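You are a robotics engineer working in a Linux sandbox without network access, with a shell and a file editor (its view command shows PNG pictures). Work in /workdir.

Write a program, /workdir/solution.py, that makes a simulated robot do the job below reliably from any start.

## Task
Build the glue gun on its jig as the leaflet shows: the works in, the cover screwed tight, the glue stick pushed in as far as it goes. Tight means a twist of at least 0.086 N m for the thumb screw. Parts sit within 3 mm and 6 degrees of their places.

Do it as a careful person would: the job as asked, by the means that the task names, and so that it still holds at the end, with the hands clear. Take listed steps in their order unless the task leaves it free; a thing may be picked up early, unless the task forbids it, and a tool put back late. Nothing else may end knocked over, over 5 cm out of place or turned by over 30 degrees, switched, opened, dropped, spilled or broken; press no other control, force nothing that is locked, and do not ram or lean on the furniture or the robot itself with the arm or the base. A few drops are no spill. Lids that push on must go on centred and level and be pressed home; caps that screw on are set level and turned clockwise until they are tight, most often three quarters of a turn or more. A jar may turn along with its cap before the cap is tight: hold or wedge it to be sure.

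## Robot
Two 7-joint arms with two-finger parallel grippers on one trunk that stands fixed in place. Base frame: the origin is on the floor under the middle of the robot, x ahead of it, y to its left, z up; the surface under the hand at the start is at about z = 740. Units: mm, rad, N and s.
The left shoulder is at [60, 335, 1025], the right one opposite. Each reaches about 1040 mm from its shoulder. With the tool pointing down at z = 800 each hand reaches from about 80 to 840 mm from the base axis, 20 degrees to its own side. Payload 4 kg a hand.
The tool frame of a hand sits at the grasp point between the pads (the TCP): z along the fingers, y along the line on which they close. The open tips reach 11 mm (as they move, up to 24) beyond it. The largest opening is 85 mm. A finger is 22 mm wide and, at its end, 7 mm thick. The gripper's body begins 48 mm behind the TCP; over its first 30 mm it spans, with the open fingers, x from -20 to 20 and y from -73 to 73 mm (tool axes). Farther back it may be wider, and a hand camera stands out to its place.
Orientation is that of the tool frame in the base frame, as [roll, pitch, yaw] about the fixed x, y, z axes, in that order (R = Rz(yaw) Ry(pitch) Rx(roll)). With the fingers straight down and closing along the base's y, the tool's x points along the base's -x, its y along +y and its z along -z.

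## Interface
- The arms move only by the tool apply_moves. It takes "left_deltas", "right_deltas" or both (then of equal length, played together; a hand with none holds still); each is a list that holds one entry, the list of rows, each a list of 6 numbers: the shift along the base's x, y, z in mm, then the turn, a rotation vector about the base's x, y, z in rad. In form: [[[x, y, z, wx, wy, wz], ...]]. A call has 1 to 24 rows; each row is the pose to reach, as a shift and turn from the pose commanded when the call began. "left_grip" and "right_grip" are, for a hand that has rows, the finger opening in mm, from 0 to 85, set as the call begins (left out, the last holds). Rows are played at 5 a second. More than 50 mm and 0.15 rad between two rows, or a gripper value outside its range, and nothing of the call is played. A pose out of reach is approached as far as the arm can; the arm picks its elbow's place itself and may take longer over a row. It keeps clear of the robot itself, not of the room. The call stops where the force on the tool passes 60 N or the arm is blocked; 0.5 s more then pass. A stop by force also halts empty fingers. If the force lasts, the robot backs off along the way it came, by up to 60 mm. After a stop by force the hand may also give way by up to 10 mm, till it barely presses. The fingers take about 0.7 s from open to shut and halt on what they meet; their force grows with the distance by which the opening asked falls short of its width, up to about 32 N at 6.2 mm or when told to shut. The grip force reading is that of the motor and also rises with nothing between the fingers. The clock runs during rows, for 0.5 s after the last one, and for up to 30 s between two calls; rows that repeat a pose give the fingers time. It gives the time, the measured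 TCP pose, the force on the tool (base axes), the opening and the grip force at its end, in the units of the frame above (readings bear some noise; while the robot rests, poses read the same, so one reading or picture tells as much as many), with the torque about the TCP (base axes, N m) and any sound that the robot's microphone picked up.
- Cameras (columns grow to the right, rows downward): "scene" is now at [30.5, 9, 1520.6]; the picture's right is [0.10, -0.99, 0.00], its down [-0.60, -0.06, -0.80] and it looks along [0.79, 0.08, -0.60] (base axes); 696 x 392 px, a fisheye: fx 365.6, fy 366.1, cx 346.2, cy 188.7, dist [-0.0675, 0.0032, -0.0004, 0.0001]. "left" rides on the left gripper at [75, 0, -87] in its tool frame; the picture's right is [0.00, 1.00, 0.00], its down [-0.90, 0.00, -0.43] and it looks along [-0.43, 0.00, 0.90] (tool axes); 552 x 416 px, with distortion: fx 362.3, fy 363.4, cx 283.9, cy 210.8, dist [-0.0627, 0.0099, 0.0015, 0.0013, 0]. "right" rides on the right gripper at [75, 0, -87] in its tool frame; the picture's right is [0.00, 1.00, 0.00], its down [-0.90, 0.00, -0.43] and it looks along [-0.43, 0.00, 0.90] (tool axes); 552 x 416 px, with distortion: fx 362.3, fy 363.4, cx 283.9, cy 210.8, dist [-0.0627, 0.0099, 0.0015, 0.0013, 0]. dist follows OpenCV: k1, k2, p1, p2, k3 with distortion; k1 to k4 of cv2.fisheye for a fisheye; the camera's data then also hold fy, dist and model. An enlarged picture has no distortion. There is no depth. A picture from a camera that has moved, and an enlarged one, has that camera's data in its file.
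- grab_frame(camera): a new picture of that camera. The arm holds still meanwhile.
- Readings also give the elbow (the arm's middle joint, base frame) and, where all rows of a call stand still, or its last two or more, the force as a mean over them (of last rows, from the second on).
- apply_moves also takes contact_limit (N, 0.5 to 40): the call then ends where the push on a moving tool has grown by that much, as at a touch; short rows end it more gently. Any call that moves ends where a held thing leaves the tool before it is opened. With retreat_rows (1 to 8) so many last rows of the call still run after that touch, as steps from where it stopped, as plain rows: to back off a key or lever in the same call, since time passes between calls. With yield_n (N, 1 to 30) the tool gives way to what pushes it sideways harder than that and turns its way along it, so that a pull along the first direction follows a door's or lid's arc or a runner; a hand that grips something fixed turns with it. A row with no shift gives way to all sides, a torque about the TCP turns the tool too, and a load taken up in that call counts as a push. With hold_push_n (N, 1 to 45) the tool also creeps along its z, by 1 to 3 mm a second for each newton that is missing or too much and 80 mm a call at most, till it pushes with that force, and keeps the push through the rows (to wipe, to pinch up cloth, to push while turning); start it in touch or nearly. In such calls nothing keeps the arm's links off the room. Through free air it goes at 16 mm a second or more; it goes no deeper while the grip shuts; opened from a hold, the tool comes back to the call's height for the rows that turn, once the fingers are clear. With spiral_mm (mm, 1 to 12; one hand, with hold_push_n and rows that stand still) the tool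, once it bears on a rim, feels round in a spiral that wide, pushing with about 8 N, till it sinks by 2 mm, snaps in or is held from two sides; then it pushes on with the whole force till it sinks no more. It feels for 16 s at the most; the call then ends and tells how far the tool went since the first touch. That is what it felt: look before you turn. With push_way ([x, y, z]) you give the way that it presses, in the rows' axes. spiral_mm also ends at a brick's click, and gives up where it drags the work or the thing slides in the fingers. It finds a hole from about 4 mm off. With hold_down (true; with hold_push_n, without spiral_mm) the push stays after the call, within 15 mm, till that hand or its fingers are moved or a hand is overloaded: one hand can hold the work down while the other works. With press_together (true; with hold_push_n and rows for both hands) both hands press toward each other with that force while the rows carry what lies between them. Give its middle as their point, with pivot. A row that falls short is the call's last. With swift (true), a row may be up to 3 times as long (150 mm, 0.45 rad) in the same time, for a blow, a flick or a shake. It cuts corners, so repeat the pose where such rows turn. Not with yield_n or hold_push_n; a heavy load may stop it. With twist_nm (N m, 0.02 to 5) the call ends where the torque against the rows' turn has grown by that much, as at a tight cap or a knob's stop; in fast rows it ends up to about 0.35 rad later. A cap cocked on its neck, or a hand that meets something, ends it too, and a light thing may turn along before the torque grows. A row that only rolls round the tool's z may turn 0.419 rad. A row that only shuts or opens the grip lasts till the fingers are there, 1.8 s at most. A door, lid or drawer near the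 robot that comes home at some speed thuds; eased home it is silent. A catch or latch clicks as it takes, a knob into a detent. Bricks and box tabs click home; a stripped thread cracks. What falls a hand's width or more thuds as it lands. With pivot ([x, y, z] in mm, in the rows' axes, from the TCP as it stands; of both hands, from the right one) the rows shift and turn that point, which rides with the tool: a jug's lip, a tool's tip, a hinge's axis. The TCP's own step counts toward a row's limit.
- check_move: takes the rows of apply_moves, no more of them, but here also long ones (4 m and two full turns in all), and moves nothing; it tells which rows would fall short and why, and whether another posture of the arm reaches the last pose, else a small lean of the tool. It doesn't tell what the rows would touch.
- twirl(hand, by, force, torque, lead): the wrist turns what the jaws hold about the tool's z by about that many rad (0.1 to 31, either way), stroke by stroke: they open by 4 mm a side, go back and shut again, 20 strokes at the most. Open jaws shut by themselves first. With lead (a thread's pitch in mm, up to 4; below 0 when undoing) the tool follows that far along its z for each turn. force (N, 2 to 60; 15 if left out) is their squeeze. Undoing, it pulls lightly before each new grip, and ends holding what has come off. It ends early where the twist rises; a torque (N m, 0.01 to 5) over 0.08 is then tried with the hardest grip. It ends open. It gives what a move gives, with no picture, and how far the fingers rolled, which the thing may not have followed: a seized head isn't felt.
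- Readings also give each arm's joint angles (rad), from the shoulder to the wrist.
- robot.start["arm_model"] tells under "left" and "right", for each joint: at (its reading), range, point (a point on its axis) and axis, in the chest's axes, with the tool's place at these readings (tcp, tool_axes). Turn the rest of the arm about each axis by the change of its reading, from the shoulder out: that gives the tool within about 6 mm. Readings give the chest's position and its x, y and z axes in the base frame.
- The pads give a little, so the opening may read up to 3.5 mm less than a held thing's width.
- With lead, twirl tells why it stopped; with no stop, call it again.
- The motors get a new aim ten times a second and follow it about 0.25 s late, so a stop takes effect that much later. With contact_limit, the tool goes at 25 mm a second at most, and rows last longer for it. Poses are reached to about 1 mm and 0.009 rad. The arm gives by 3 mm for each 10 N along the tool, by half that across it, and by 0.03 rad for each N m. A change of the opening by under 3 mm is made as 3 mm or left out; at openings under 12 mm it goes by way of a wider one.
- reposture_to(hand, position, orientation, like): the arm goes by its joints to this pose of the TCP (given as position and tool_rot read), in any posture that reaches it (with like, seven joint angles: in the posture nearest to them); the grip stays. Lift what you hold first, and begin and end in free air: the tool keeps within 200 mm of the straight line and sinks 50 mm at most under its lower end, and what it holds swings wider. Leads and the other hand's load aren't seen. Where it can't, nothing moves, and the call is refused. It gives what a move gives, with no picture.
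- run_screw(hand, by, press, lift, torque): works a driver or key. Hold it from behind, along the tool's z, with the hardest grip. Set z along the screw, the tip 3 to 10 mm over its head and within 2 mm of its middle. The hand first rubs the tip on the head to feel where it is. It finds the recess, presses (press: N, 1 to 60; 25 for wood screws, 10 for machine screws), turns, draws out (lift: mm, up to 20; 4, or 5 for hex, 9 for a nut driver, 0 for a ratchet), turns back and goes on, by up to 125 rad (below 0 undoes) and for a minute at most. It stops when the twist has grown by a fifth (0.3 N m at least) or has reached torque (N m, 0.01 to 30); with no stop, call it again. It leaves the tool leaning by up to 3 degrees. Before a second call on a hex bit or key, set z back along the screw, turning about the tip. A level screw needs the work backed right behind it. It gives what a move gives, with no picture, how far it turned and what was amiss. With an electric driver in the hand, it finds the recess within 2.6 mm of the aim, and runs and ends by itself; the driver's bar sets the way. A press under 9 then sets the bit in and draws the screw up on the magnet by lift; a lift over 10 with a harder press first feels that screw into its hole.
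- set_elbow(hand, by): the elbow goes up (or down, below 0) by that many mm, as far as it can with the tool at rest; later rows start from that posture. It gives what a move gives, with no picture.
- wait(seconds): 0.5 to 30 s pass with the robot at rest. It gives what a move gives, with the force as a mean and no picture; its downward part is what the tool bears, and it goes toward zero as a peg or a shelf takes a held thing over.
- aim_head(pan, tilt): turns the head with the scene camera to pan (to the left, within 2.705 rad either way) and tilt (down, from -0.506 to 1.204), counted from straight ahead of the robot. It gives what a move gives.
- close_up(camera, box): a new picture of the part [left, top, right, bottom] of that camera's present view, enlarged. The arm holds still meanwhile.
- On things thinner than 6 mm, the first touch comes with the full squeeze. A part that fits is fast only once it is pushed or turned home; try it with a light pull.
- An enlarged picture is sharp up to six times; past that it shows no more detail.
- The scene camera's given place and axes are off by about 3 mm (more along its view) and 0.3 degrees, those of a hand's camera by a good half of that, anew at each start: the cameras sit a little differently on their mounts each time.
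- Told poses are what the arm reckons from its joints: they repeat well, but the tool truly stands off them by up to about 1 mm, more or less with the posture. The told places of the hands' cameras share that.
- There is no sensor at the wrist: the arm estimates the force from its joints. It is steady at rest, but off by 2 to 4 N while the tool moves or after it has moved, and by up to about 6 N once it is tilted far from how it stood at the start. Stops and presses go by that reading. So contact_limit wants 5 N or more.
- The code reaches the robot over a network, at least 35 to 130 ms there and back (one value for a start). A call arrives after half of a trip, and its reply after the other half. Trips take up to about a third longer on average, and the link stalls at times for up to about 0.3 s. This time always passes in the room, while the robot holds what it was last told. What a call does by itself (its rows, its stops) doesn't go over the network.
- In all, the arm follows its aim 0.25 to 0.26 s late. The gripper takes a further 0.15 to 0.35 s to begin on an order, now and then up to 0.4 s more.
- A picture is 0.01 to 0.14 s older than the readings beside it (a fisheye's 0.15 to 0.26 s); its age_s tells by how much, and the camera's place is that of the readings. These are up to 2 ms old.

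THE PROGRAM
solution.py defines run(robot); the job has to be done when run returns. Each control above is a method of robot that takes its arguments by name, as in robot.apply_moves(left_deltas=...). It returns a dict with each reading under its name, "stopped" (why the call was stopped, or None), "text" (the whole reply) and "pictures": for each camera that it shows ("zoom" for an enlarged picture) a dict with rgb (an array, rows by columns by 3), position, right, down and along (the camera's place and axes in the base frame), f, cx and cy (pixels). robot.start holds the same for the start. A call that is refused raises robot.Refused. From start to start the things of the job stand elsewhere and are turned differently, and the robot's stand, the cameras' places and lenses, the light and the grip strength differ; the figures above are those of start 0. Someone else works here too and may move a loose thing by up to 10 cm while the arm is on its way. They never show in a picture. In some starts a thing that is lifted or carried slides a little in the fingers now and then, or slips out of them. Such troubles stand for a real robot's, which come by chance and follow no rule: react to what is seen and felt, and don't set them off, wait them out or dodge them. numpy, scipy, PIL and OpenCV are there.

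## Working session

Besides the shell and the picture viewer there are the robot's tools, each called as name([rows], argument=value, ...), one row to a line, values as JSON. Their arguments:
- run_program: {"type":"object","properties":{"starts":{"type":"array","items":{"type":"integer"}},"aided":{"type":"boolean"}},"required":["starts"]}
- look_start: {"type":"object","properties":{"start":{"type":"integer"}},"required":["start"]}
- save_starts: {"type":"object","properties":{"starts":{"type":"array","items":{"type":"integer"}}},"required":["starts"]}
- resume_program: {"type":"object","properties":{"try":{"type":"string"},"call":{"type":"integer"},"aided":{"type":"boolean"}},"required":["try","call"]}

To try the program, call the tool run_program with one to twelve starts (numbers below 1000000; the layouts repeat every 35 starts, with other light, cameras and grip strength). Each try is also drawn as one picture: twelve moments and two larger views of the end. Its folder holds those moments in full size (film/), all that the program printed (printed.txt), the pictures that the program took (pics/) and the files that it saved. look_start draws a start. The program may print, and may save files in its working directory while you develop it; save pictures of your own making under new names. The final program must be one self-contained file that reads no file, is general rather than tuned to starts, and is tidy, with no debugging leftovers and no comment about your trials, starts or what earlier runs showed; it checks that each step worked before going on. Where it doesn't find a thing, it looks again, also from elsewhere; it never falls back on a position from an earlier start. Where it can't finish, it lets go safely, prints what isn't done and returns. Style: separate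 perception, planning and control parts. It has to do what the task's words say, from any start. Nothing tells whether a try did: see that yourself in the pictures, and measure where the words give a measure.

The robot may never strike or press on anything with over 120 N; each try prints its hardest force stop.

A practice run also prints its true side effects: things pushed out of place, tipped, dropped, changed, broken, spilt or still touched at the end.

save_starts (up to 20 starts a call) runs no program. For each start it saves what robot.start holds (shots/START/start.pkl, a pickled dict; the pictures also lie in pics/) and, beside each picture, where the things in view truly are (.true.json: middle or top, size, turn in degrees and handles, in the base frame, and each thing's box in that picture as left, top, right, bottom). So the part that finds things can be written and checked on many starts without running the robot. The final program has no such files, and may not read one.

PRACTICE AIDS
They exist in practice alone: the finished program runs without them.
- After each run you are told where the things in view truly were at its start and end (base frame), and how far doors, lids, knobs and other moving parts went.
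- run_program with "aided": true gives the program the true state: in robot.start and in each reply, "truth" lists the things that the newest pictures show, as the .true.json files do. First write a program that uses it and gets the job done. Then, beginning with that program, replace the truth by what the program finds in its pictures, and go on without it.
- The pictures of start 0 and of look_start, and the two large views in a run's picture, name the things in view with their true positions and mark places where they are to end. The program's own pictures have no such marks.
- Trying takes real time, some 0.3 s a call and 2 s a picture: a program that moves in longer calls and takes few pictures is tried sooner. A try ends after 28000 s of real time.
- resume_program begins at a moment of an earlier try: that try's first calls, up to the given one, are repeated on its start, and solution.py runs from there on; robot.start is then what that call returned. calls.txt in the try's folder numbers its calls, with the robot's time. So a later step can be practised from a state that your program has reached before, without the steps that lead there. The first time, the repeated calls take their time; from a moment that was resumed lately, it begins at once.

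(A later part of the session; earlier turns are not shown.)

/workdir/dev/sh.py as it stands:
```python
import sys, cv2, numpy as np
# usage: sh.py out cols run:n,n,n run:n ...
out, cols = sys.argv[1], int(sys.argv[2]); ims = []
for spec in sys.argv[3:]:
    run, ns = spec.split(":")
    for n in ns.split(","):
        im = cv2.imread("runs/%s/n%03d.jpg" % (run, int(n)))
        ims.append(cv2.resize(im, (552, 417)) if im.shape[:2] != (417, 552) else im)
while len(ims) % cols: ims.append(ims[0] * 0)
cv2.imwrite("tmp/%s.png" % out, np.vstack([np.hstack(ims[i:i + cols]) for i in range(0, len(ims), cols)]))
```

View /workdir/tmp/ends.png

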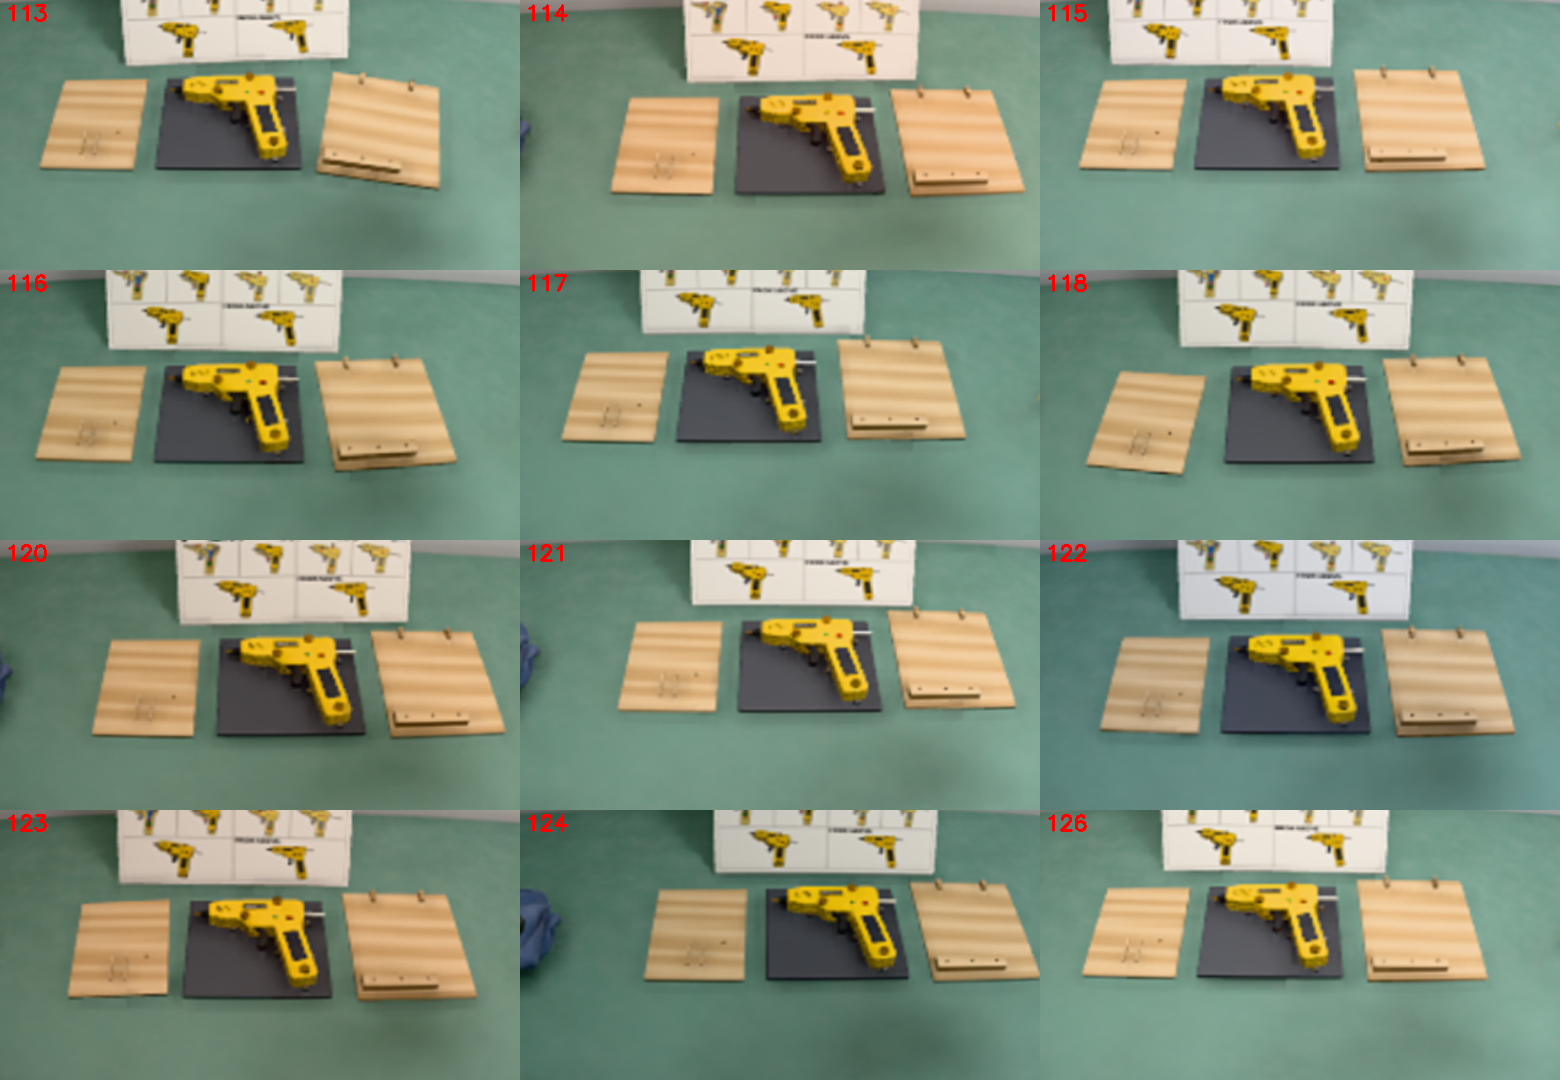

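```bash
cd /workdir && awk '$1>=470 && $1<=1420' runs/056_start124/log.txt | grep -vE "anchor|around|view" | cut -c1-200 | head -110
```

```text
 479 c233   measure pilot light ok (0.69 0.69 False) at [ 719.5 -149.8  770.7] moved [-0.7 -0.3  0.4] up (0.00 -0.00 1.00) (n34 n35)
 479 c233   error pilot light ([ 0.2 -0.2  0.4] [ 0.  -0.  -1.2]) 
 479 c233 == the switch
 493 c238   measure switch ok (0.81 1.05 False) at [787.2 161.8 762. ] moved [-0.4 -0.8 -0. ] up (-0.00 0.00 1.00) (n36 n37)
 493 c238  plan switch (left 7 final 7.82 24 25) 1.7s
 503 c243  pick ((0.86 61.92) (0.24 0.35)) width 6.80 
 507 c245   held ((0.86 34.89) (0.86 34.43)) [ 0.1  0.1  0.   0.   1.  -0.4] n38
 507 c245  LAY DOWN 6.80
 515 c248    feel again 2 True [0.7 0.5 1.2]
 515 c248   lower 0.63 xy [ 0.1 -0.4  0.1 -0.2 -0. ] F [0.7 0.5 1.2]
 526 c254   measure switch ok (0.73 0.78 False) at [450.1  -0.5 754. ] moved [-0.1 -0.2 -0.8] up (0.00 -0.00 1.00) (n39 n40)
 526 c254  plan switch (right 7 final 2.83 0 0) 0.8s
 541 c260  pick ((0.76 54.44) (1.68 0.36)) width 6.80 
 547 c263   held ((0.79 19.20) (0.81 20.19)) [ 0.6  0.1  0.2 -0.  -1.3  0. ] n41
 552 c265   lower 1.58 xy [ 0.2  0.5 -0.   0.2  0.2] F [ 0.1 -1.9  4.6]
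 561 c272   measure switch ok (0.63 1.16 False) at [ 715.8 -172.7  771. ] moved [-1.  -0.1 -1.5] up (-0.00 0.00 1.00) (n42 n43)
 561 c272   error switch ([-0.6 -0.1  0. ] [-0. -0.  0.]) 
 561 c272 == the trigger
 572 c276   measure trigger ok (0.46 0.88 True) at [626.5  13.1 748.7] moved [ 0.1  0.9 -0.4] up (0.99 0.11 -0.00) (n44 n45)
 572 c276  plan trigger (right 56.60 stage 41.76 0 0) 10.9s
 608 c281  pick ((0.38 18.04) (0.96 0.61)) width 56.50 
 611 c283   held ((0.57 50.19) (0.57 50.58)) [-1.5 -0.  -0.2  3.7 -0.3  2.1] n46
 615 c285   lower -1.11 xy [-0.9  0.5 -0.   0.   0.1] F [-0.6 -0.8 -0.8]
 624 c292   measure trigger ok (0.54 0.98 True) at [448.9   0.6 748.5] moved [-0.2  0.1  0.6] up (0.99 0.11 0.00) (n47 n48)
 624 c292  plan trigger (right 56.60 stage 29.62 55 35) 9.3s
 664 c298  PICK FAILED ((0.57 58.73) (0.54 0.65)) width 63.20 0.00
 672 c302   measure trigger ok (0.51 0.82 True) at [433.6  27.4 748.7] moved [-15.3  26.8  -0.3] up (0.99 0.11 -0.00) (n49 n50)
 672 c302  plan trigger (right 18.00 stage 41.89 6 6) 7.9s
 705 c307  pick ((0.57 53.73) (0.77 0.39)) width 18.00 
 708 c308    ! apply_moves stopped in row 15 (right hand): the held thing left the tool; the commanded pose is now the measured one ()
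 708 c308   TRAVEL SHORT right [ 0.5 -0.8 42.6 -0.3 -3.7 43.6] goal [434.9  12.  800.3] [520.8 -97.8  49.8  24.2] roll -30.48
 708 c308  LAY DOWN 0.00
 717 c314   measure trigger ok (0.51 0.72 True) at [425.5   3.7 748.2] moved [-30.3  -9.6  -2.3] up (0.99 0.11 -0.00) (n51 n52)
 717 c314  plan trigger (right 56.60 stage 29.68 55 35) 7.8s
 746 c318    ! apply_moves stopped in row 1 (right hand): the held thing left the tool; the commanded pose is now the measured one ()
 749 c320  PICK FAILED ((0.59 63.10) (0.53 0.71)) width 63.50 42.50
 758 c324   measure trigger ok (0.54 0.83 True) at [430.9  32.3 748.1] moved [ 5.4 28.6 -0.9] up (0.99 0.11 0.00) (n53 n54)
 758 c324  plan trigger (right 56.60 stage 29.62 55 35) 8.0s
 791 c330  PICK FAILED ((0.57 59.40) (0.62 0.75)) width 63.50 0.00
 799 c334   measure trigger ok (0.54 0.91 True) at [416.3  58.1 748.5] moved [-14.6  25.9  -0.5] up (0.99 0.11 -0.00) (n55 n56)
 799 c334  SCOOP (right 20.00 4.00)
 825 c339    ! apply_moves stopped in row 4 (right hand): the held thing left the tool; the commanded pose is now the measured one ()
 827 c341  PICK FAILED ((0.55 48.44) (0.85 0.27)) width 24.00 18.50
 833 c345   measure trigger ok (0.60 0.91 True) at [417.9  56.8 748.5] moved [ 1.6 -1.4 -0.5] up (0.99 0.11 0.00) (n57 n58)
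 833 c345  plan trigger (right 56.60 stage 43.25 0 0) 7.6s
 862 c350  pick ((0.46 35.42) (1.14 0.62)) width 56.50 
 867 c352   held ((0.52 42.15) (0.62 59.18)) [-0.3  0.3  0.2  3.7 -0.3  3.1] n59
 872 c354   lower 0.05 xy [ 0.9 -0.1 -0.   0.  -0.2] F [-0.1 -1.8  1.5]
 881 c361   measure trigger ok (0.57 1.04 True) at [450.6   0.2 748.6] moved [-0.3  0.3 -0.5] up (0.99 0.11 0.00) (n60 n61)
 881 c361  plan trigger (left 56.60 stage 32.04 55 35) 9.1s
 919 c367    ! apply_moves stopped in row 1 (left hand): the held thing left the tool; the commanded pose is now the measured one ()
 923 c369  PICK FAILED ((0.68 83.49) (0.93 0.48)) width 64.00 45.50
 930 c373   measure trigger ok (0.55 0.70 True) at [476.2  11.9 748.1] moved [25.6 11.7 -0.9] up (0.99 0.11 -0.00) (n62 n63)
 930 c373  plan trigger (right 56.60 stage 31.45 55 35) 9.1s
 968 c380  PICK FAILED ((0.50 44.53) (1.08 0.57)) width 63.50 0.00
 978 c385   measure trigger ok (0.52 0.80 True) at [498.1  42.3 748.4] moved [21.9 30.4 -0.6] up (0.99 0.11 0.00) (n64 n65)
 978 c385  SCOOP (right 20.00 4.00)
1000 c390  pick ((0.55 48.56) (0.85 0.14)) width 18.00 
1000 c390  LAY DOWN 18.00
1007 c393    feel again 2 True [-0.1 -0.4 -0.7]
1007 c393   lower 0.99 xy [ 0.8  0.6  0.1 -0.1 -0. ] F [-0.1 -0.4 -0.7]
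1015 c399   measure trigger ok (0.56 0.85 True) at [451.1  -0.6 748.4] moved [ 0.3 -1.2 -1.6] up (0.99 0.11 -0.00) (n66 n67)
1015 c399  plan trigger (right 56.60 stage 41.62 55 35) 8.4s
1048 c405  PICK FAILED ((0.57 60.03) (0.59 0.73)) width 63.20 0.00
1057 c409   measure trigger ok (0.52 0.65 True) at [447.4  31.1 748. ] moved [-3.8 31.7 -1. ] up (0.99 0.11 0.00) (n68 n69)
1057 c409  plan trigger (right 56.60 stage 43.00 55 35) 9.6s
1091 c415  PICK FAILED ((0.58 61.79) (0.86 0.74)) width 64.00 0.00
1099 c419   measure trigger ok (0.57 0.78 True) at [430.5  55.4 748.5] moved [-16.9  24.3  -0.4] up (0.99 0.11 -0.00) (n70 n71)
1099 c419  plan trigger (right 18.00 stage 42.95 8 8) 6.7s
1133 c425  pick ((0.72 69.77) (0.50 0.87)) width 18.00 
1139 c428   held ((0.82 70.20) (0.91 73.11)) [-0.7  0.1  0.1  0.   0.3  0.3] n72
1143 c430   lower -0.58 xy [ 0.7 -0.1 -0.2  0.1 -0. ] F [ 0.3 -2.8  0. ]
1152 c437   measure trigger ok (0.61 1.03 False) at [450.7  -0.6 748.5] moved [ 0.1 -0.4 -0. ] up (0.99 0.11 -0.00) (n73 n74)
1152 c437  plan trigger (right 56.60 stage 31.49 55 35) 5.8s
1174 c443  pick ((0.55 54.74) (0.62 0.27)) width 54.80 
1177 c444    ! apply_moves stopped in row 10 (right hand): the held thing left the tool; the commanded pose is now the measured one ()
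1177 c444   TRAVEL SHORT right [-16.3   6.4  55.8 -25.1 -52.7 -21.4] goal [462.9   0.9 795.3] [674.5 -31.4  95.6   5.2] roll -72.88
1177 c444  LAY DOWN 0.00
1181 c446 TROUBLE the trigger does not get to its place
1193 c452 == the trigger
1202 c456   measure trigger NOTFOUND (0.11 0.00 True) at [450.5  -0.6 758.2] moved [0. 0. 0.] up (0.82 -0.17 0.55) (n75 n76)
1222 c460 find_large cover ([ 667. -379.  756.] [ 667. -379.  756.])
1222 c463 find_large right board ([ 688. -375.  752.] [ 688. -375.  752.] [ 688. -375.  752.])
1222 c466 find_large left board ([677. 110. 748.] [678. 110. 748.] [678. 110. 748.])
1222 c468 find_large leaflet ([ 924. -120.  872.] [ 924. -120.  872.])
1222 c489 find_parts ((trigger [ 372. -110.  748.] (125 36 35)) (charging module [566. 199. 757.] (46)) (cell [487. 135. 749.] (179 18)) (stick [ 796. -374.  768.] (294 62 39)) (screw 1 [ 537. -395.  
1262 c493   measure trigger ok (0.54 0.58 True) at [ 372.2 -109.   748.2] moved [0.4 0.8 0.1] up (-0.02 0.05 1.00) (n77 n78)
1262 c493  plan trigger (right 12.40 final 3.09 2 0) 0.4s
1286 c498  pick ((0.64 57.78) (0.71 0.87)) width 12.80 
1294 c501   held ((0.50 22.05) (0.53 25.44)) [-0.6  0.6 -0.  -0.1  0.2  0.6] n79
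1300 c503   lower 0.22 xy [ 0.4 -0.1 -0.  -0.2 -0.2] F [ 1.2 -2.6  2.7]
1309 c510   measure trigger ok (0.58 0.95 True) at [ 686.9 -126.6  764.6] moved [-0.4  0.9 -1.4] up (-0.02 0.05 1.00) (n80 n81)
1309 c510   error trigger ([-0.  -0.  -0.1] [ 2.9  0.8 -5.4]) 
1309 c510  plan lever (right 15 final 2.61 2 2) 0.5s
1309 c510  swing
1336 c513     at [ -1.5 -73.5  43.3] F [ 0.7 -0.5 -0.1] stop
1337 c514     at [ -1.8 -73.5  43.2] F [ 1.  -1.7  1.7] stop
1337 c514    feel again 2 True [ 1.  -1.7  1.7]
1339 c515     at [ -0.6 -73.8  79.2] F [-1.8 -1.2 -2.3] 
1344 c519   measure trigger ok (0.54 0.87 True) at [ 687.2 -126.2  764.5] moved [-0.   0.2 -0.1] up (-0.02 0.05 1.00) (n82 n83)
1344 c519   error trigger ([ 0.  -0.  -0.2] [ 3.   0.7 -5.9]) 
1344 c519  plan lever (right 15 final 2.54 3 3) 0.2s
1344 c519  swing
1370 c522     at [ -2.7 -76.1  33.3] F [-1.8 -0.9 -1.7] 
1372 c523     at [  3.6 -74.5  33.5] F [-0.5 -1.5  0.2] 
1374 c524     at [  4.4 -75.2  71. ] F [-0.2 -1.7 -1.5] 
1379 c528   measure trigger ok (0.54 0.93 True) at [ 688.3 -130.   764.5] moved [ 0.9 -3.7 -0. ] up (-0.01 0.05 1.00) (n84 n85)
1379 c528   error trigger ([ 0.1  0.1 -0.2] [2.9 1.  3.9]) 
1379 c528 == the charging module
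1407 c533   measure charging module ok (0.76 1.00 True) at [571.4 199.  753. ] moved [ 5.6  0.2 -4. ] up (-0.62 -0.00 0.78) (n86 n87)
```

```bash
cd /workdir && for f in $(grep -l "plan trigger (.* \(56\|18\|[2-9][0-9]\)" runs/0[345]*/log.txt); do echo "== $f"; grep -A3 -E "plan trigger \([a-z]* (56|18|[2-9][0-9])" $f | grep -E "plan trigger|pick|PICK|held|!" | cut -c1-110 | head -12; done 2>/dev/null | head -90; grep -n -i -B2 -A12 "trigger" src/20_models.py | sed -n 1,120p
```

```text
== runs/032_start0/log.txt
 590 c389  plan trigger (left 56.60 stage 55.58 35 55) 2.6s
 619 c396  pick ((0.61 74.50) (0.90 0.77)) width 55.90
 624 c398   held ((0.62 70.79) (0.68 84.61)) [-0.5 -0.4  0.4 -0.6  0.9 -0.5] n52
 639 c407  plan trigger (left 56.60 stage 30.19 52 40) 2.5s
 655 c413  pick ((0.65 86.16) (0.88 0.54)) width 56.40
 662 c416   held ((0.68 82.18) (0.69 84.66)) [ 0.7 -0.2  0.2 -0.1 -0.6  0.5] n55
== runs/032_start14/log.txt
== runs/032_start2/log.txt
== runs/032_start6/log.txt
== runs/037_start8/log.txt
== runs/038_start14/log.txt
== runs/038_start19/log.txt
 503 c278  plan trigger (left 56.60 stage 41.76 0 0) 2.6s
 522 c283  pick ((0.57 65.70) (0.60 0.45)) width 56.20 
 525 c285   held ((0.56 55.62) (0.56 55.48)) [-1.   0.2 -0.2 -3.8 -0.2 -1.2] n49
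 537 c293  plan trigger (right 56.60 stage 30.62 55 35) 2.3s
 554 c300  PICK FAILED ((0.69 92.72) (0.25 0.39)) width 64.00 55.10
 562 c304  plan trigger (right 18.00 stage 40.40 6 6) 2.2s
 581 c309  pick ((0.63 66.89) (0.88 0.17)) width 18.10 
 585 c311   held ((0.65 54.54) (0.66 56.12)) [ 0.1 -0.2  0.3 -0.  -0.5  1. ] n54
 597 c319  plan trigger (left 56.60 stage 30.62 55 35) 2.1s
 618 c325  pick ((0.63 78.92) (0.55 0.41)) width 55.90 
 625 c328   held ((0.69 88.16) (0.70 91.50)) [ 0.1  0.7  0.4  0.5 -0.2 -0.4] n57
== runs/038_start8/log.txt
== runs/039_start19/log.txt
 472 c274  plan trigger (left 56.60 stage 43.37 0 0) 3.3s
 487 c279  pick ((0.61 75.86) (0.51 0.23)) width 56.20 
 490 c281   held ((0.57 58.52) (0.57 57.28)) [-0.6  0.2 -0.1 -3.7 -0.2 -1.7] n45
 502 c289  plan trigger (right 56.60 stage 32.22 55 35) 2.8s
 519 c295  pick ((0.67 92.08) (0.18 0.47)) width 55.90 
 525 c298   held ((0.73 94.45) (0.72 92.85)) [ 0.2  0.1 -0.3  1.9 -0.1  0.8] n48
== runs/039_start3/log.txt
== runs/039_start8/log.txt
== runs/041_start15/log.txt
== runs/041_start8/log.txt
== runs/042_start10/log.txt
== runs/042_start12/log.txt
== runs/042_start54/log.txt
 550 c270  plan trigger (right 56.60 stage 41.76 0 0) 4.0s
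 572 c275  pick ((0.42 26.81) (0.40 0.46)) width 56.30 
 575 c277   held ((0.57 52.14) (0.57 52.01)) [-0.3  0.4  0.   3.6 -0.2  2.7] n47
 588 c285  plan trigger (right 56.60 stage 29.62 55 35) 3.3s
 613 c290  pick ((0.67 83.91) (0.38 0.41)) width 55.20 
 620 c293   held ((0.73 85.61) (0.74 87.12)) [ 0.   0.3  0.2  2.7 -0.2  0.6] n50
== runs/045_start43/log.txt
== runs/045_start50/log.txt
== runs/045_start56/log.txt
== runs/052_start148/log.txt
== runs/052_start156/log.txt
== runs/052_start57/log.txt
== runs/052_start82/log.txt
== runs/053_start73/log.txt
== runs/053_start85/log.txt
== runs/053_start89/log.txt
 525 c242  plan trigger (right 56.60 stage 41.76 0 0) 9.0s
 559 c247  pick ((0.44 30.10) (0.22 0.49)) width 56.30 
 561 c249   held ((0.57 47.01) (0.59 52.21)) [-1.4 -0.4 -0.1  0.6 -0.4 -0.6] n44
 574 c257  plan trigger (right 56.60 stage 29.62 55 35) 8.7s
 612 c262  pick ((0.65 76.61) (0.53 0.48)) width 55.70 
 618 c265   held ((0.71 84.21) (0.72 84.42)) [ 0.5  0.5  0.2  2.5 -0.2  0.6] n47
== runs/054_start80/log.txt
== runs/055_start105/log.txt
== runs/055_start45/log.txt
== runs/055_start47/log.txt
== runs/055_start51/log.txt
== runs/056_start113/log.txt
== runs/056_start120/log.txt
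== runs/056_start124/log.txt
 572 c276  plan trigger (right 56.60 stage 41.76 0 0) 10.9s
 608 c281  pick ((0.38 18.04) (0.96 0.61)) width 56.50 
 611 c283   held ((0.57 50.19) (0.57 50.58)) [-1.5 -0.  -0.2  3.7 -0.3  2.1] n46
 624 c292  plan trigger (right 56.60 stage 29.62 55 35) 9.3s
 664 c298  PICK FAILED ((0.57 58.73) (0.54 0.65)) width 63.20 0.00
 672 c302  plan trigger (right 18.00 stage 41.89 6 6) 7.9s
 705 c307  pick ((0.57 53.73) (0.77 0.39)) width 18.00 
 708 c308    ! apply_moves stopped in row 15 (right hand): the held thing left the tool; the commanded pose is
 717 c314  plan trigger (right 56.60 stage 29.68 55 35) 7.8s
 746 c318    ! apply_moves stopped in row 1 (right hand): the held thing left the tool; the commanded pose is 
 749 c320  PICK FAILED ((0.59 63.10) (0.53 0.71)) width 63.50 42.50
 758 c324  plan trigger (right 56.60 stage 29.62 55 35) 8.0s
114-
115-
116:def trigger_shape():
117-    lever = ([(-3, 0), (4, -26.5), (17, -20), (4, -2)],
118-             [(4, -26.5), (-1.5, -44), (4, -50), (13.5, -46), (17, -20)])
119-    return Shape([rod(-9 * Z, 9 * Z, 13, "black")] + [prism(o, -7, 7, "black", 0.8) for o in lever],
120-                 [hole(9 * s * Z, s * Z, 5.8) for s in (1, -1)], 1.2)
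121-
122-
123-def cell_shape():
124-    return Shape([rod(-32.5 * Y, 32.5 * Y, 18, "blue", 0.6)],
125-                 [hole(32.5 * s * Y, s * Y, 12) for s in (1, -1)], 1.5)
126-
127-
128-def screw_shape():
--
201-             block_grips(18, 12, 14, 1)[:2]
202-             + [Grip(shift(z=14) @ turn(Z, a), 7, (2.8, 6.3)) for a in (0, 90)]),
203:        Kind("trigger", trigger_shape(), [np.eye(4)],
204-             ((-0.015, 0.05, 1), (-0.015, 0.05, -1), (0.993, 0.113, 0), (-0.9, -0.44, 0)),
205-             [Grip(turn(Z, -72), 12.4, (1.5, 9)), Grip(turn(X, 90), 18, (5, 5)),
206-              Grip(turn(Z, 6.5) @ shift(-0.8, -21.8), 56.6, (1.5, 7))]),
207-        block_kind("charging module", Shape([block(20, 10, 18, "green", 1)], (), 1.0),
208-                   (20, 10, 18), 1),
209-        Kind("cell", cell_shape(), combined(turns(Y, 24), turns(Z, 2)), (Z, Y),
210-             [Grip(turn(Z, 90), 18, (20, 1.5)), Grip(np.eye(4), 65, (6, 6))], Y),
211-        Kind("cover", cover_shape(), [np.eye(4)], [Z],
212-             [Grip(shift(45.5, -55, -7.4) @ turn(Z, 100.3), 42.5, (9, 7))]),
213-        Kind("screw", screw_shape(), turns(Z, 24), (Z, -Z, X),
214-             [Grip(np.eye(4), 16, (1.5, 3.4)), Grip(shift(z=-12), 3.8, (0.5, 6))], Z),
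215-        Kind("stick", Shape([rod(-75 * X, 75 * X, 7, "white", 0.7)], (), 1.5),
--
218-
219-KINDS = make_kinds()
220:LEVER = Kind("lever", KINDS["trigger"].shape,
221-             grips=[Grip(shift(6, -43) @ turn(Z, 77.5), 15, (3, 6))])
222-FIXTURES = ("jig", "housing", "leaflet", "left board", "right board")
223-LARGE = (*FIXTURES, "cover")
224-# The bored blocks are nearly cubes: these turns hardly change their outline.
225-BORED = ("sleeve", "guide", "carriage")
226-CUBE_TURNS = combined(turns(unit(X + Y + Z), 3), [np.eye(4), turn(Z, 90)])[1:]
227-FLOORS = (BOARD_TOP + RACK_TOP, BOARD_TOP + 12, JIG_TOP + FLOOR, JIG_TOP, BOARD_TOP, TABLE)
228:WORKS = ("sleeve", "heater", "guide", "carriage", "pilot light", "switch", "trigger",
229-         "charging module", "cell")
230-
231-# How a part goes in: the heights over its seat below which it is in, below which it has caught
232-# the opening, and at which it is free; how far off it may be to go in, and to be caught.
233-Entry = namedtuple("Entry", "inside caught free play catch")
234-ENTRIES = {**dict.fromkeys(WORKS, Entry(3.0, 5.0, 8.0, 0.9, 1.5)),
235:           "heater": Entry(1.7, 5.5, 9.0, 0.9, 1.7), "trigger": Entry(2.2, 13.0, 22.0, 1.0, 1.6),
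236-           "cover": Entry(1.1, 5.3, 10.0, 0.5, 1.3), "screw": Entry(0.5, 5.4, 9.0, 0.7, 2.1)}
237-
238-
239-def seat_of(name):
240-    """Where one of the works belongs, in the gun's frame."""
241-    x, y, degrees = POCKETS[name][:3] if name in POCKETS else (*PIN, 0)
242-    return KINDS[name].resting(shift(x, y) @ turn(Z, degrees), FLOOR)
243-
244-
245-def screw_at(boss, rise):
246-    """The pose, in the gun's frame, of a screw whose head is rise above the cover."""
247-    return shift(*boss, COVER_TOP + rise + HEAD / 2)
```

```bash
cd /workdir && python dev/sh.py a 3 056_start124:46,47,48,59,72,77 && echo ok
```

```text
ok
```

View /workdir/tmp/a.png

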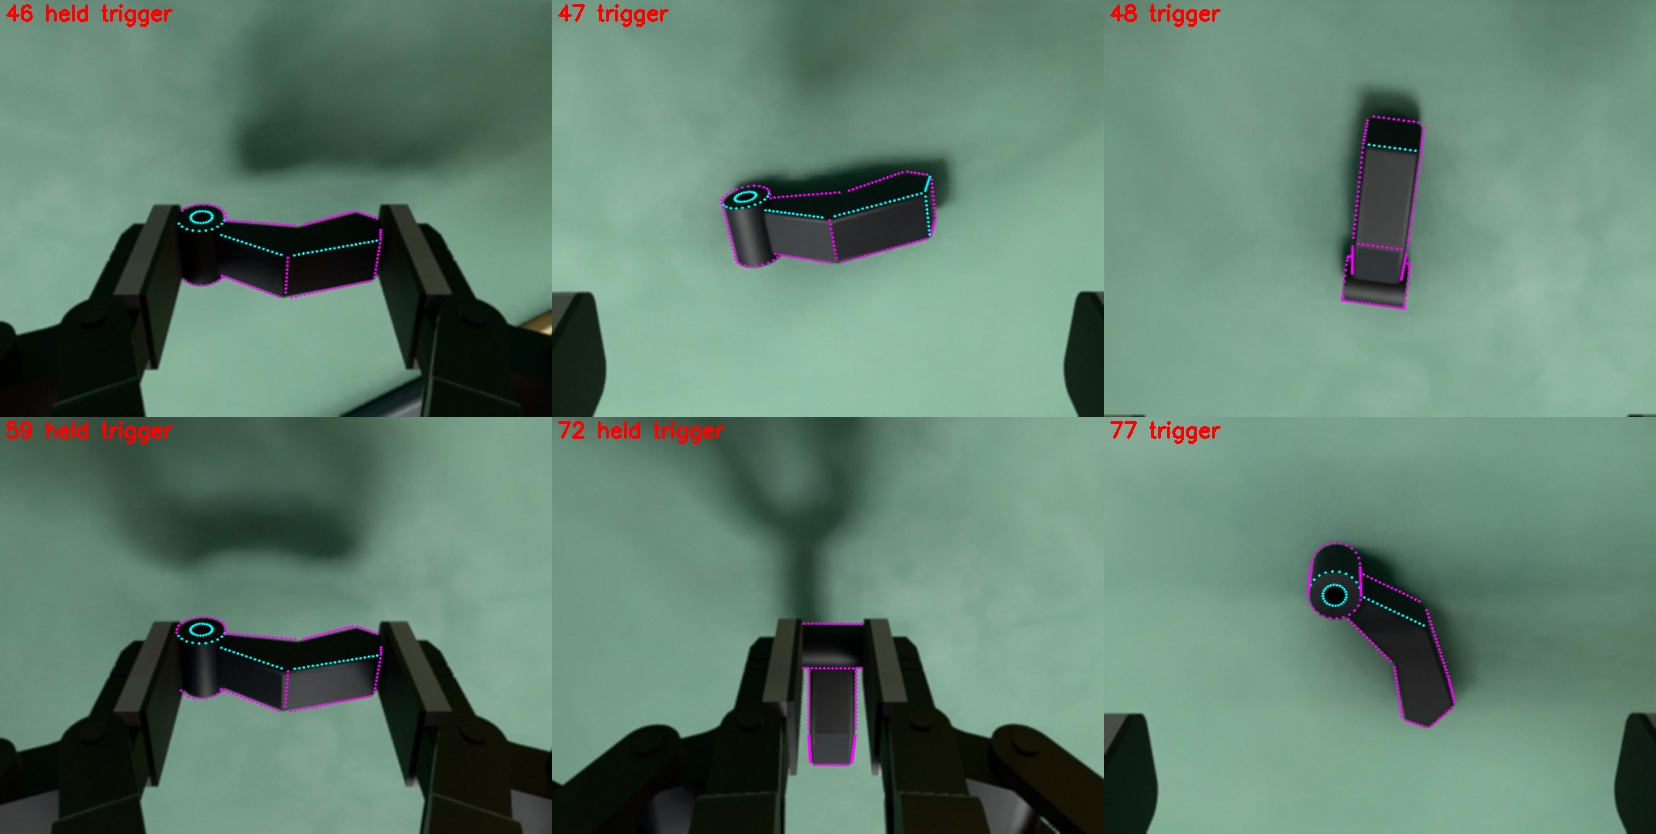

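```bash
cd /workdir && sed -n 135,200p src/20_models.py && sed -n 150,345p src/50_planning.py
```

```text
Grip = namedtuple("Grip", "frame width patch inset", defaults=[2.5])


def block_grips(length, width, height, radius):
    a, b, c = np.array([length, width, height]) / 2 - radius
    return [Grip(np.eye(4), width, (a, c)), Grip(turn(Z, 90), length, (b, c)),
            Grip(turn(X, 90), height, (a, b))]


def turns(axis, count):
    return [turn(axis, 360 * i / count) for i in range(count)]


def combined(first, second):
    return [A @ B for A in first for B in second]


class Kind:
    """A sort of thing.

    symmetries are the turns that leave it the same; rests are the directions in its frame
    that point up when it lies on a flat top; a round thing has an axis.
    """

    def __init__(self, name, shape, symmetries=(np.eye(4),), rests=(Z,), grips=(), axis=None):
        self.name, self.shape, self.grips, self.axis = name, shape, grips, axis
        self.symmetries = np.array(symmetries)
        self.rests = [tipped(unit(up), Z) for up in rests]

    def resting(self, T, height):
        """T raised or lowered until the part stands on a top at that height."""
        return moved(T, (height - self.shape.bottom(T)) * Z)

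    def nearest(self, T, goal):
        """The pose that looks like T and is turned least from the goal."""
        poses = T @ self.symmetries
        T = poses[np.argmax((poses[:, :3, :3] * goal[:3, :3]).sum((1, 2)))]
        if self.axis is None:
            return T
        return T @ pose(rot(self.axis * (rot_vector(T[:3, :3].T @ goal[:3, :3]) @ self.axis)))

    def rolled(self, T):
        """The pose that looks like T in which a round thing has a level direction across it."""
        if self.axis is None or abs(T[2, :3] @ self.axis) > 0.98:
            return T
        return T @ tipped(np.roll(self.axis, 1), unit(np.cross(T[2, :3], self.axis)))


def block_kind(name, shape, size, radius):
    return Kind(name, shape, combined(turns(X, 2), turns(Z, 2)), (Z, X, Y),
                block_grips(*size, radius))


def make_kinds():
    return {kind.name: kind for kind in (
        Kind("jig", jig_shape()),
        Kind("housing", housing_shape()),
        Kind("leaflet", leaflet_shape()),
        Kind("left board", left_board_shape()),
        Kind("right board", right_board_shape()),
        block_kind("sleeve", bored_block_shape(18, 18, "red"), (18, 18, 20), 1.5),
        Kind("heater", heater_shape(), turns(X, 4), [Z], block_grips(36, 20, 20, 3)[:1]),
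        block_kind("guide", bored_block_shape(22, 18, "black"), (22, 18, 20), 1.5),
        block_kind("carriage", bored_block_shape(16, 22, "white"), (16, 22, 20), 1.5),
        Kind("pilot light", pilot_shape(), turns(Z, 4), (Z, X), block_grips(11, 11, 19, 1)[:1]),
        Kind("switch", switch_shape(), turns(Z, 2), (Z, X, Y),
            tip = patch[:, 2].min() + bite
            held = patch[(patch[:, 2] <= tip) & (abs(patch[:, 0] - aside) <= 11)]
            if len(held) < 12 or tip - held[:, 2].min() < 2.5 or tip - body[:, 2].min() > 55:
                continue
            if ((wide[:, 2] < tip + 0.8) & (abs(wide[:, 0] - aside) < 11.8)).any():
                continue
            spread = np.linalg.norm(held.std(0))
            inset = min(tip - held[:, 2].mean(), 11 - abs(held[:, 0].mean() - aside))
            for flip in (0, 180):
                poses.append(frame @ shift(aside, 0, tip - tip_depth(grip.width)) @ turn(Z, flip))
                widths.append(grip.width)
                costs.append((3 / spread) ** 2 + (grip.inset / inset) ** 2 + abs(aside) / 14)
    poses = np.array(poses)
    fingerprint = (kind.symmetries[:, None] @ poses * np.log(np.arange(2, 18)).reshape(4, 4))
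    distinct = np.unique(fingerprint.sum((2, 3)).min(0).round(5), return_index=True)[1]
    return Grasps(poses[distinct], np.array(widths)[distinct], np.array(costs)[distinct])


def opening_for(width, tight):
    """How wide the fingers open around a part."""
    return max(width + (3.5 if tight else 7), 12.5)


def aversion(poses, failures):
    """What it costs that hand poses are like ones that have failed."""
    like = np.c_[np.full((4, 3), 0.3), [25] * 4]
    return sum(12 * (abs(poses - failed) < like).all((-2, -1)) for failed in failures)


def holding_costs(kind, stations, ground, tight, shunned):
    """The cost, by arm, symmetry and grasp, of holding a part at all of the stations."""
    grasps = grasps_of(kind)
    total = np.zeros((len(SIGNS), len(kind.symmetries), len(grasps.poses)), np.float32)
    for T in stations:
        poses = (T @ kind.symmetries)[:, None] @ grasps.poses
        tilt = np.degrees(np.arccos(np.clip(-poses[..., 2, 2], -1, 1)))
        slant = np.degrees(np.arcsin(np.clip(abs(poses[..., 2, 1]), 0, 1)))
        total += np.where((tilt < 57) & (slant < 46),
                          (tilt / (22 if tight else 40)) ** 2 + (slant / 18) ** 2, np.inf)
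        for side, costs in zip(SIGNS, total):
            left = np.isfinite(costs)
            costs[left] += ground.strain(side, shift(z=20) @ poses[left])
            costs += aversion(poses, shunned[side])
        for width in np.unique(grasps.widths):
            left = np.isfinite(total).any(0) & (grasps.widths == width)
            opening = opening_for(width, tight)
            total[:, left] += ground.cramp(poses[left], width, opening)
            left &= np.isfinite(total).any(0) & (slant > 8)
            total[:, left] += ground.cramp(backed(poses[left], 8), width, opening) / 2
    return total


# A place: poses that a held part must reach, the thing they are tied to, the arms that may serve.
Place = namedtuple("Place", "poses anchor sides", defaults=[None, tuple(SIGNS)])
# The part lies at start; the hand holds it by grasp (in its frame) and takes it to end.
Transfer = namedtuple("Transfer", "side width opening grasp start end anchor final cost")


def plan_transfer(kind, T, goal, stages, ground, busy_side, shunned, tight=False):
    """The first move on the best way to a goal, which may lead over stages for a new grip."""
    grasps, detour = grasps_of(kind), 9.0
    take = holding_costs(kind, [T], ground, tight, shunned)
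    first = take.min(1) + grasps.costs + np.array([[1.0 * (side != busy_side)] for side in SIGNS])
    places, tables, onward = [goal], [holding_costs(kind, goal.poses, ground, True, shunned)], [0.0]
    tables[0][[side not in goal.sides for side in SIGNS]] = np.inf
    if (first + tables[0].min(1)).min() > 1.6 * detour:
        places += stages
        tables += [holding_costs(kind, stage.poses, ground, False, shunned) for stage in stages]
        held = np.array([table.min(1) for table in tables])
        steps = np.array([(held + grasps.costs + row).min((1, 2)) for row in held]) + detour
        onward = np.r_[0, np.full(len(stages), np.inf)]
        for _ in range(4):
            onward = np.minimum(onward, (steps + onward).min(1))
    totals = np.array([first + table.min(1) + rest for table, rest in zip(tables, onward)])
    if not np.isfinite(totals.min()):
        if tight:
            return None
        return plan_transfer(kind, T, goal, stages, ground, busy_side, shunned, True)
    end, arm, g = np.unravel_index(totals.argmin(), totals.shape)
    width = grasps.widths[g]
    return Transfer(list(SIGNS)[arm], width, opening_for(width, tight), grasps.poses[g],
                    T @ kind.symmetries[take[arm, :, g].argmin()],
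                    places[end].poses[0] @ kind.symmetries[tables[end][arm, :, g].argmin()],
                    places[end].anchor, end == 0, totals.min())


def plan_scoop(part, ground, busy_side, shunned):
    """A rough grip across a part that no proper one reaches, wherever the fingers fit beside it."""
    points = apply(part.pose, part.shape.points)
    middle, best = apply(part.pose, part.shape.solids[0].centre), None
    for heading, tilt in itertools.product(range(0, 360, 10), (0, 15, -15, 30, -30)):
        T = hand_pose(middle, heading) @ turn(Y, tilt)
        x, y, _ = apply(inverse(T), points).T
        y = y[abs(x) < 19]
        width = 2 * np.ceil(np.ptp(y) / 2)
        if width < 75:
            poses = np.array([T @ shift(aside, (y.min() + y.max()) / 2, bite - tip_depth(width))
                              for aside in (0, 3.5, -3.5, 7, -7) for bite in (6, 4, 2)])
            costs = ground.cramp(poses, width, width + 4) + np.tile([0, 1, 3], 5)
            costs += np.repeat([0, 1, 1, 3, 3], 3) + (tilt / 20) ** 2 + width / 10
            for side in SIGNS:
                cost = (costs + ground.strain(side, shift(z=20) @ poses) + (side != busy_side)
                        + aversion(poses, shunned[side]))
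                if cost.min() < (best.cost if best else np.inf):
                    grasp = inverse(part.pose) @ poses[cost.argmin()]
                    best = Transfer(side, width, width + 4, grasp, part.pose, None, None, False,
                                    cost.min())
    return best


def free_spot(world, part):
    """A bare spot of the table that both hands reach, well away from its edge."""
    spots = np.array(list(itertools.product((370, 410, 450), range(-200, 201, 50), [TABLE])))
    taken = np.vstack([apply(T, shape.points) for shape, T in world.bodies(part)])
    room = np.linalg.norm(spots[:, None, :2] - taken[:, :2], axis=2).min(1)
    drawback = abs(spots - (450, 0, 0)) @ (0.3, 0.1, 0)
    return spots[np.argmax(np.minimum(room, 60 + part.shape.reach) - drawback)]


def plan_rest(world, part, side, in_hand, width):
    """The pose in which a held part can be set down on a free spot without turning it over."""
    ground, spot, yaws = Ground(world, part), free_spot(world, part), np.arange(-180, 180, 15)
    centred = moved(part.pose, -part.centre)
    poses = np.array([part.kind.resting(shift(*spot) @ turn(Z, yaw) @ centred, TABLE)
                      for yaw in yaws])
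    hands = shift(z=15) @ poses @ inverse(in_hand)
    cost = np.minimum(ground.cramp(hands, width, width + 15), 30) + ground.strain(side, hands)
    return poses[np.argmin(cost + abs(yaws) / 90)]


def stages_for(world, part):
    """Places at which a part can be set down and gripped anew."""
    kind, spot, poses = part.kind, free_spot(world, part), []
    for rest, yaw in itertools.product(kind.rests, range(0, 360, 45)):
        T = shift(*spot) @ turn(Z, yaw) @ rest @ shift(*-kind.shape.centre)
        T = kind.resting(T, TABLE)
        if kind.shape.base(T) < TABLE + 3 and all(gap(kind.nearest(T, P), P)[1] > 5 for P in poses):
            poses.append(T)
    stages = [Place([T]) for T in poses]
    if kind.name == "screw":
        board = world["right board"]
        holes = [board.pose @ shift(x, y, RACK_TOP + HEAD / 2 + LET_GO) for x, y in RACK_HOLES]
        stages += [Place([T], board) for T in holes if not world.near(T[:3, 3], 12, board, part)]
    return stages


def plan_press(point, ground, sides, shunned_way=0 * Z):
    """The arm and the hand pose with which the shut finger tips reach a point from above.

    The first of the sides is preferred, and so is a hand that keeps out of the shunned way.
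    """
    pads, poses, options = pad_shape(0).corners, [], []
    for heading, tilt in itertools.product(range(0, 360, 10), (0, 12, -12, 24, -24)):
        T = hand_pose((0, 0, 0), heading) @ turn(Y, tilt)
        tips = apply(T, pads)
        poses.append(moved(T, point - tips[tips[:, 2] < tips[:, 2].min() + 0.01].mean(0)))
    poses = np.array(poses)
    intrusion = ((apply_all(poses, hand_skin(0, 0)[1]) - point) @ shunned_way).max(1)
    for rank, side in enumerate(sides):
        cost = ground.strain(side, poses) + ground.cramp(moved(poses, 3.5 * Z), 0, 0)
        cost += 40 * (1 + poses[:, 2, 2]) + intrusion / 8
        options.append((cost.min() + 2 * rank, side, poses[cost.argmin()]))
    return min(options, key=lambda option: option[0])[1:]


class Search:
    """Where an opening may lie, as odds over level offsets; each miss rules some of them out.

    A picture tells least along its line of sight, so the search reaches farthest that way.
    """

    def __init__(self, sight, entry):
        self.spots, aims = (np.array(list(itertools.product(ticks, ticks, [0])))
                            for ticks in (np.arange(-5, 5.1, 0.25), np.arange(-4, 4.1)))
        self.aims, self.entry, along = list(aims), entry, unit(sight * (1, 1, 0))
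        self.odds = (1 + (self.spots @ along / 2.4) ** 2
                     + (self.spots @ np.cross(Z, along) / 1.6) ** 2) ** -3

    def around(self, offset, radius, blur=0.15):
        return expit((radius - np.linalg.norm(self.spots - offset, axis=1)) / blur)

    def next_aim(self):
        chances = [self.odds @ self.around(aim, self.entry.play) for aim in self.aims]
        return self.aims.pop(np.argmax(chances))

    def missed(self, offset, caught):
        close = self.around(offset, self.entry.catch, 0.3)
        self.odds *= 1.05 - self.around(offset, self.entry.play)
        self.odds *= 0.08 + close if caught else 1.25 - close


# The hand turns a screw about its upright axis through sweep degrees, beginning at the pose first.
Strokes = namedtuple("Strokes", "side first sweep tilt")


def plan_strokes(point, ground, busy_side):
```

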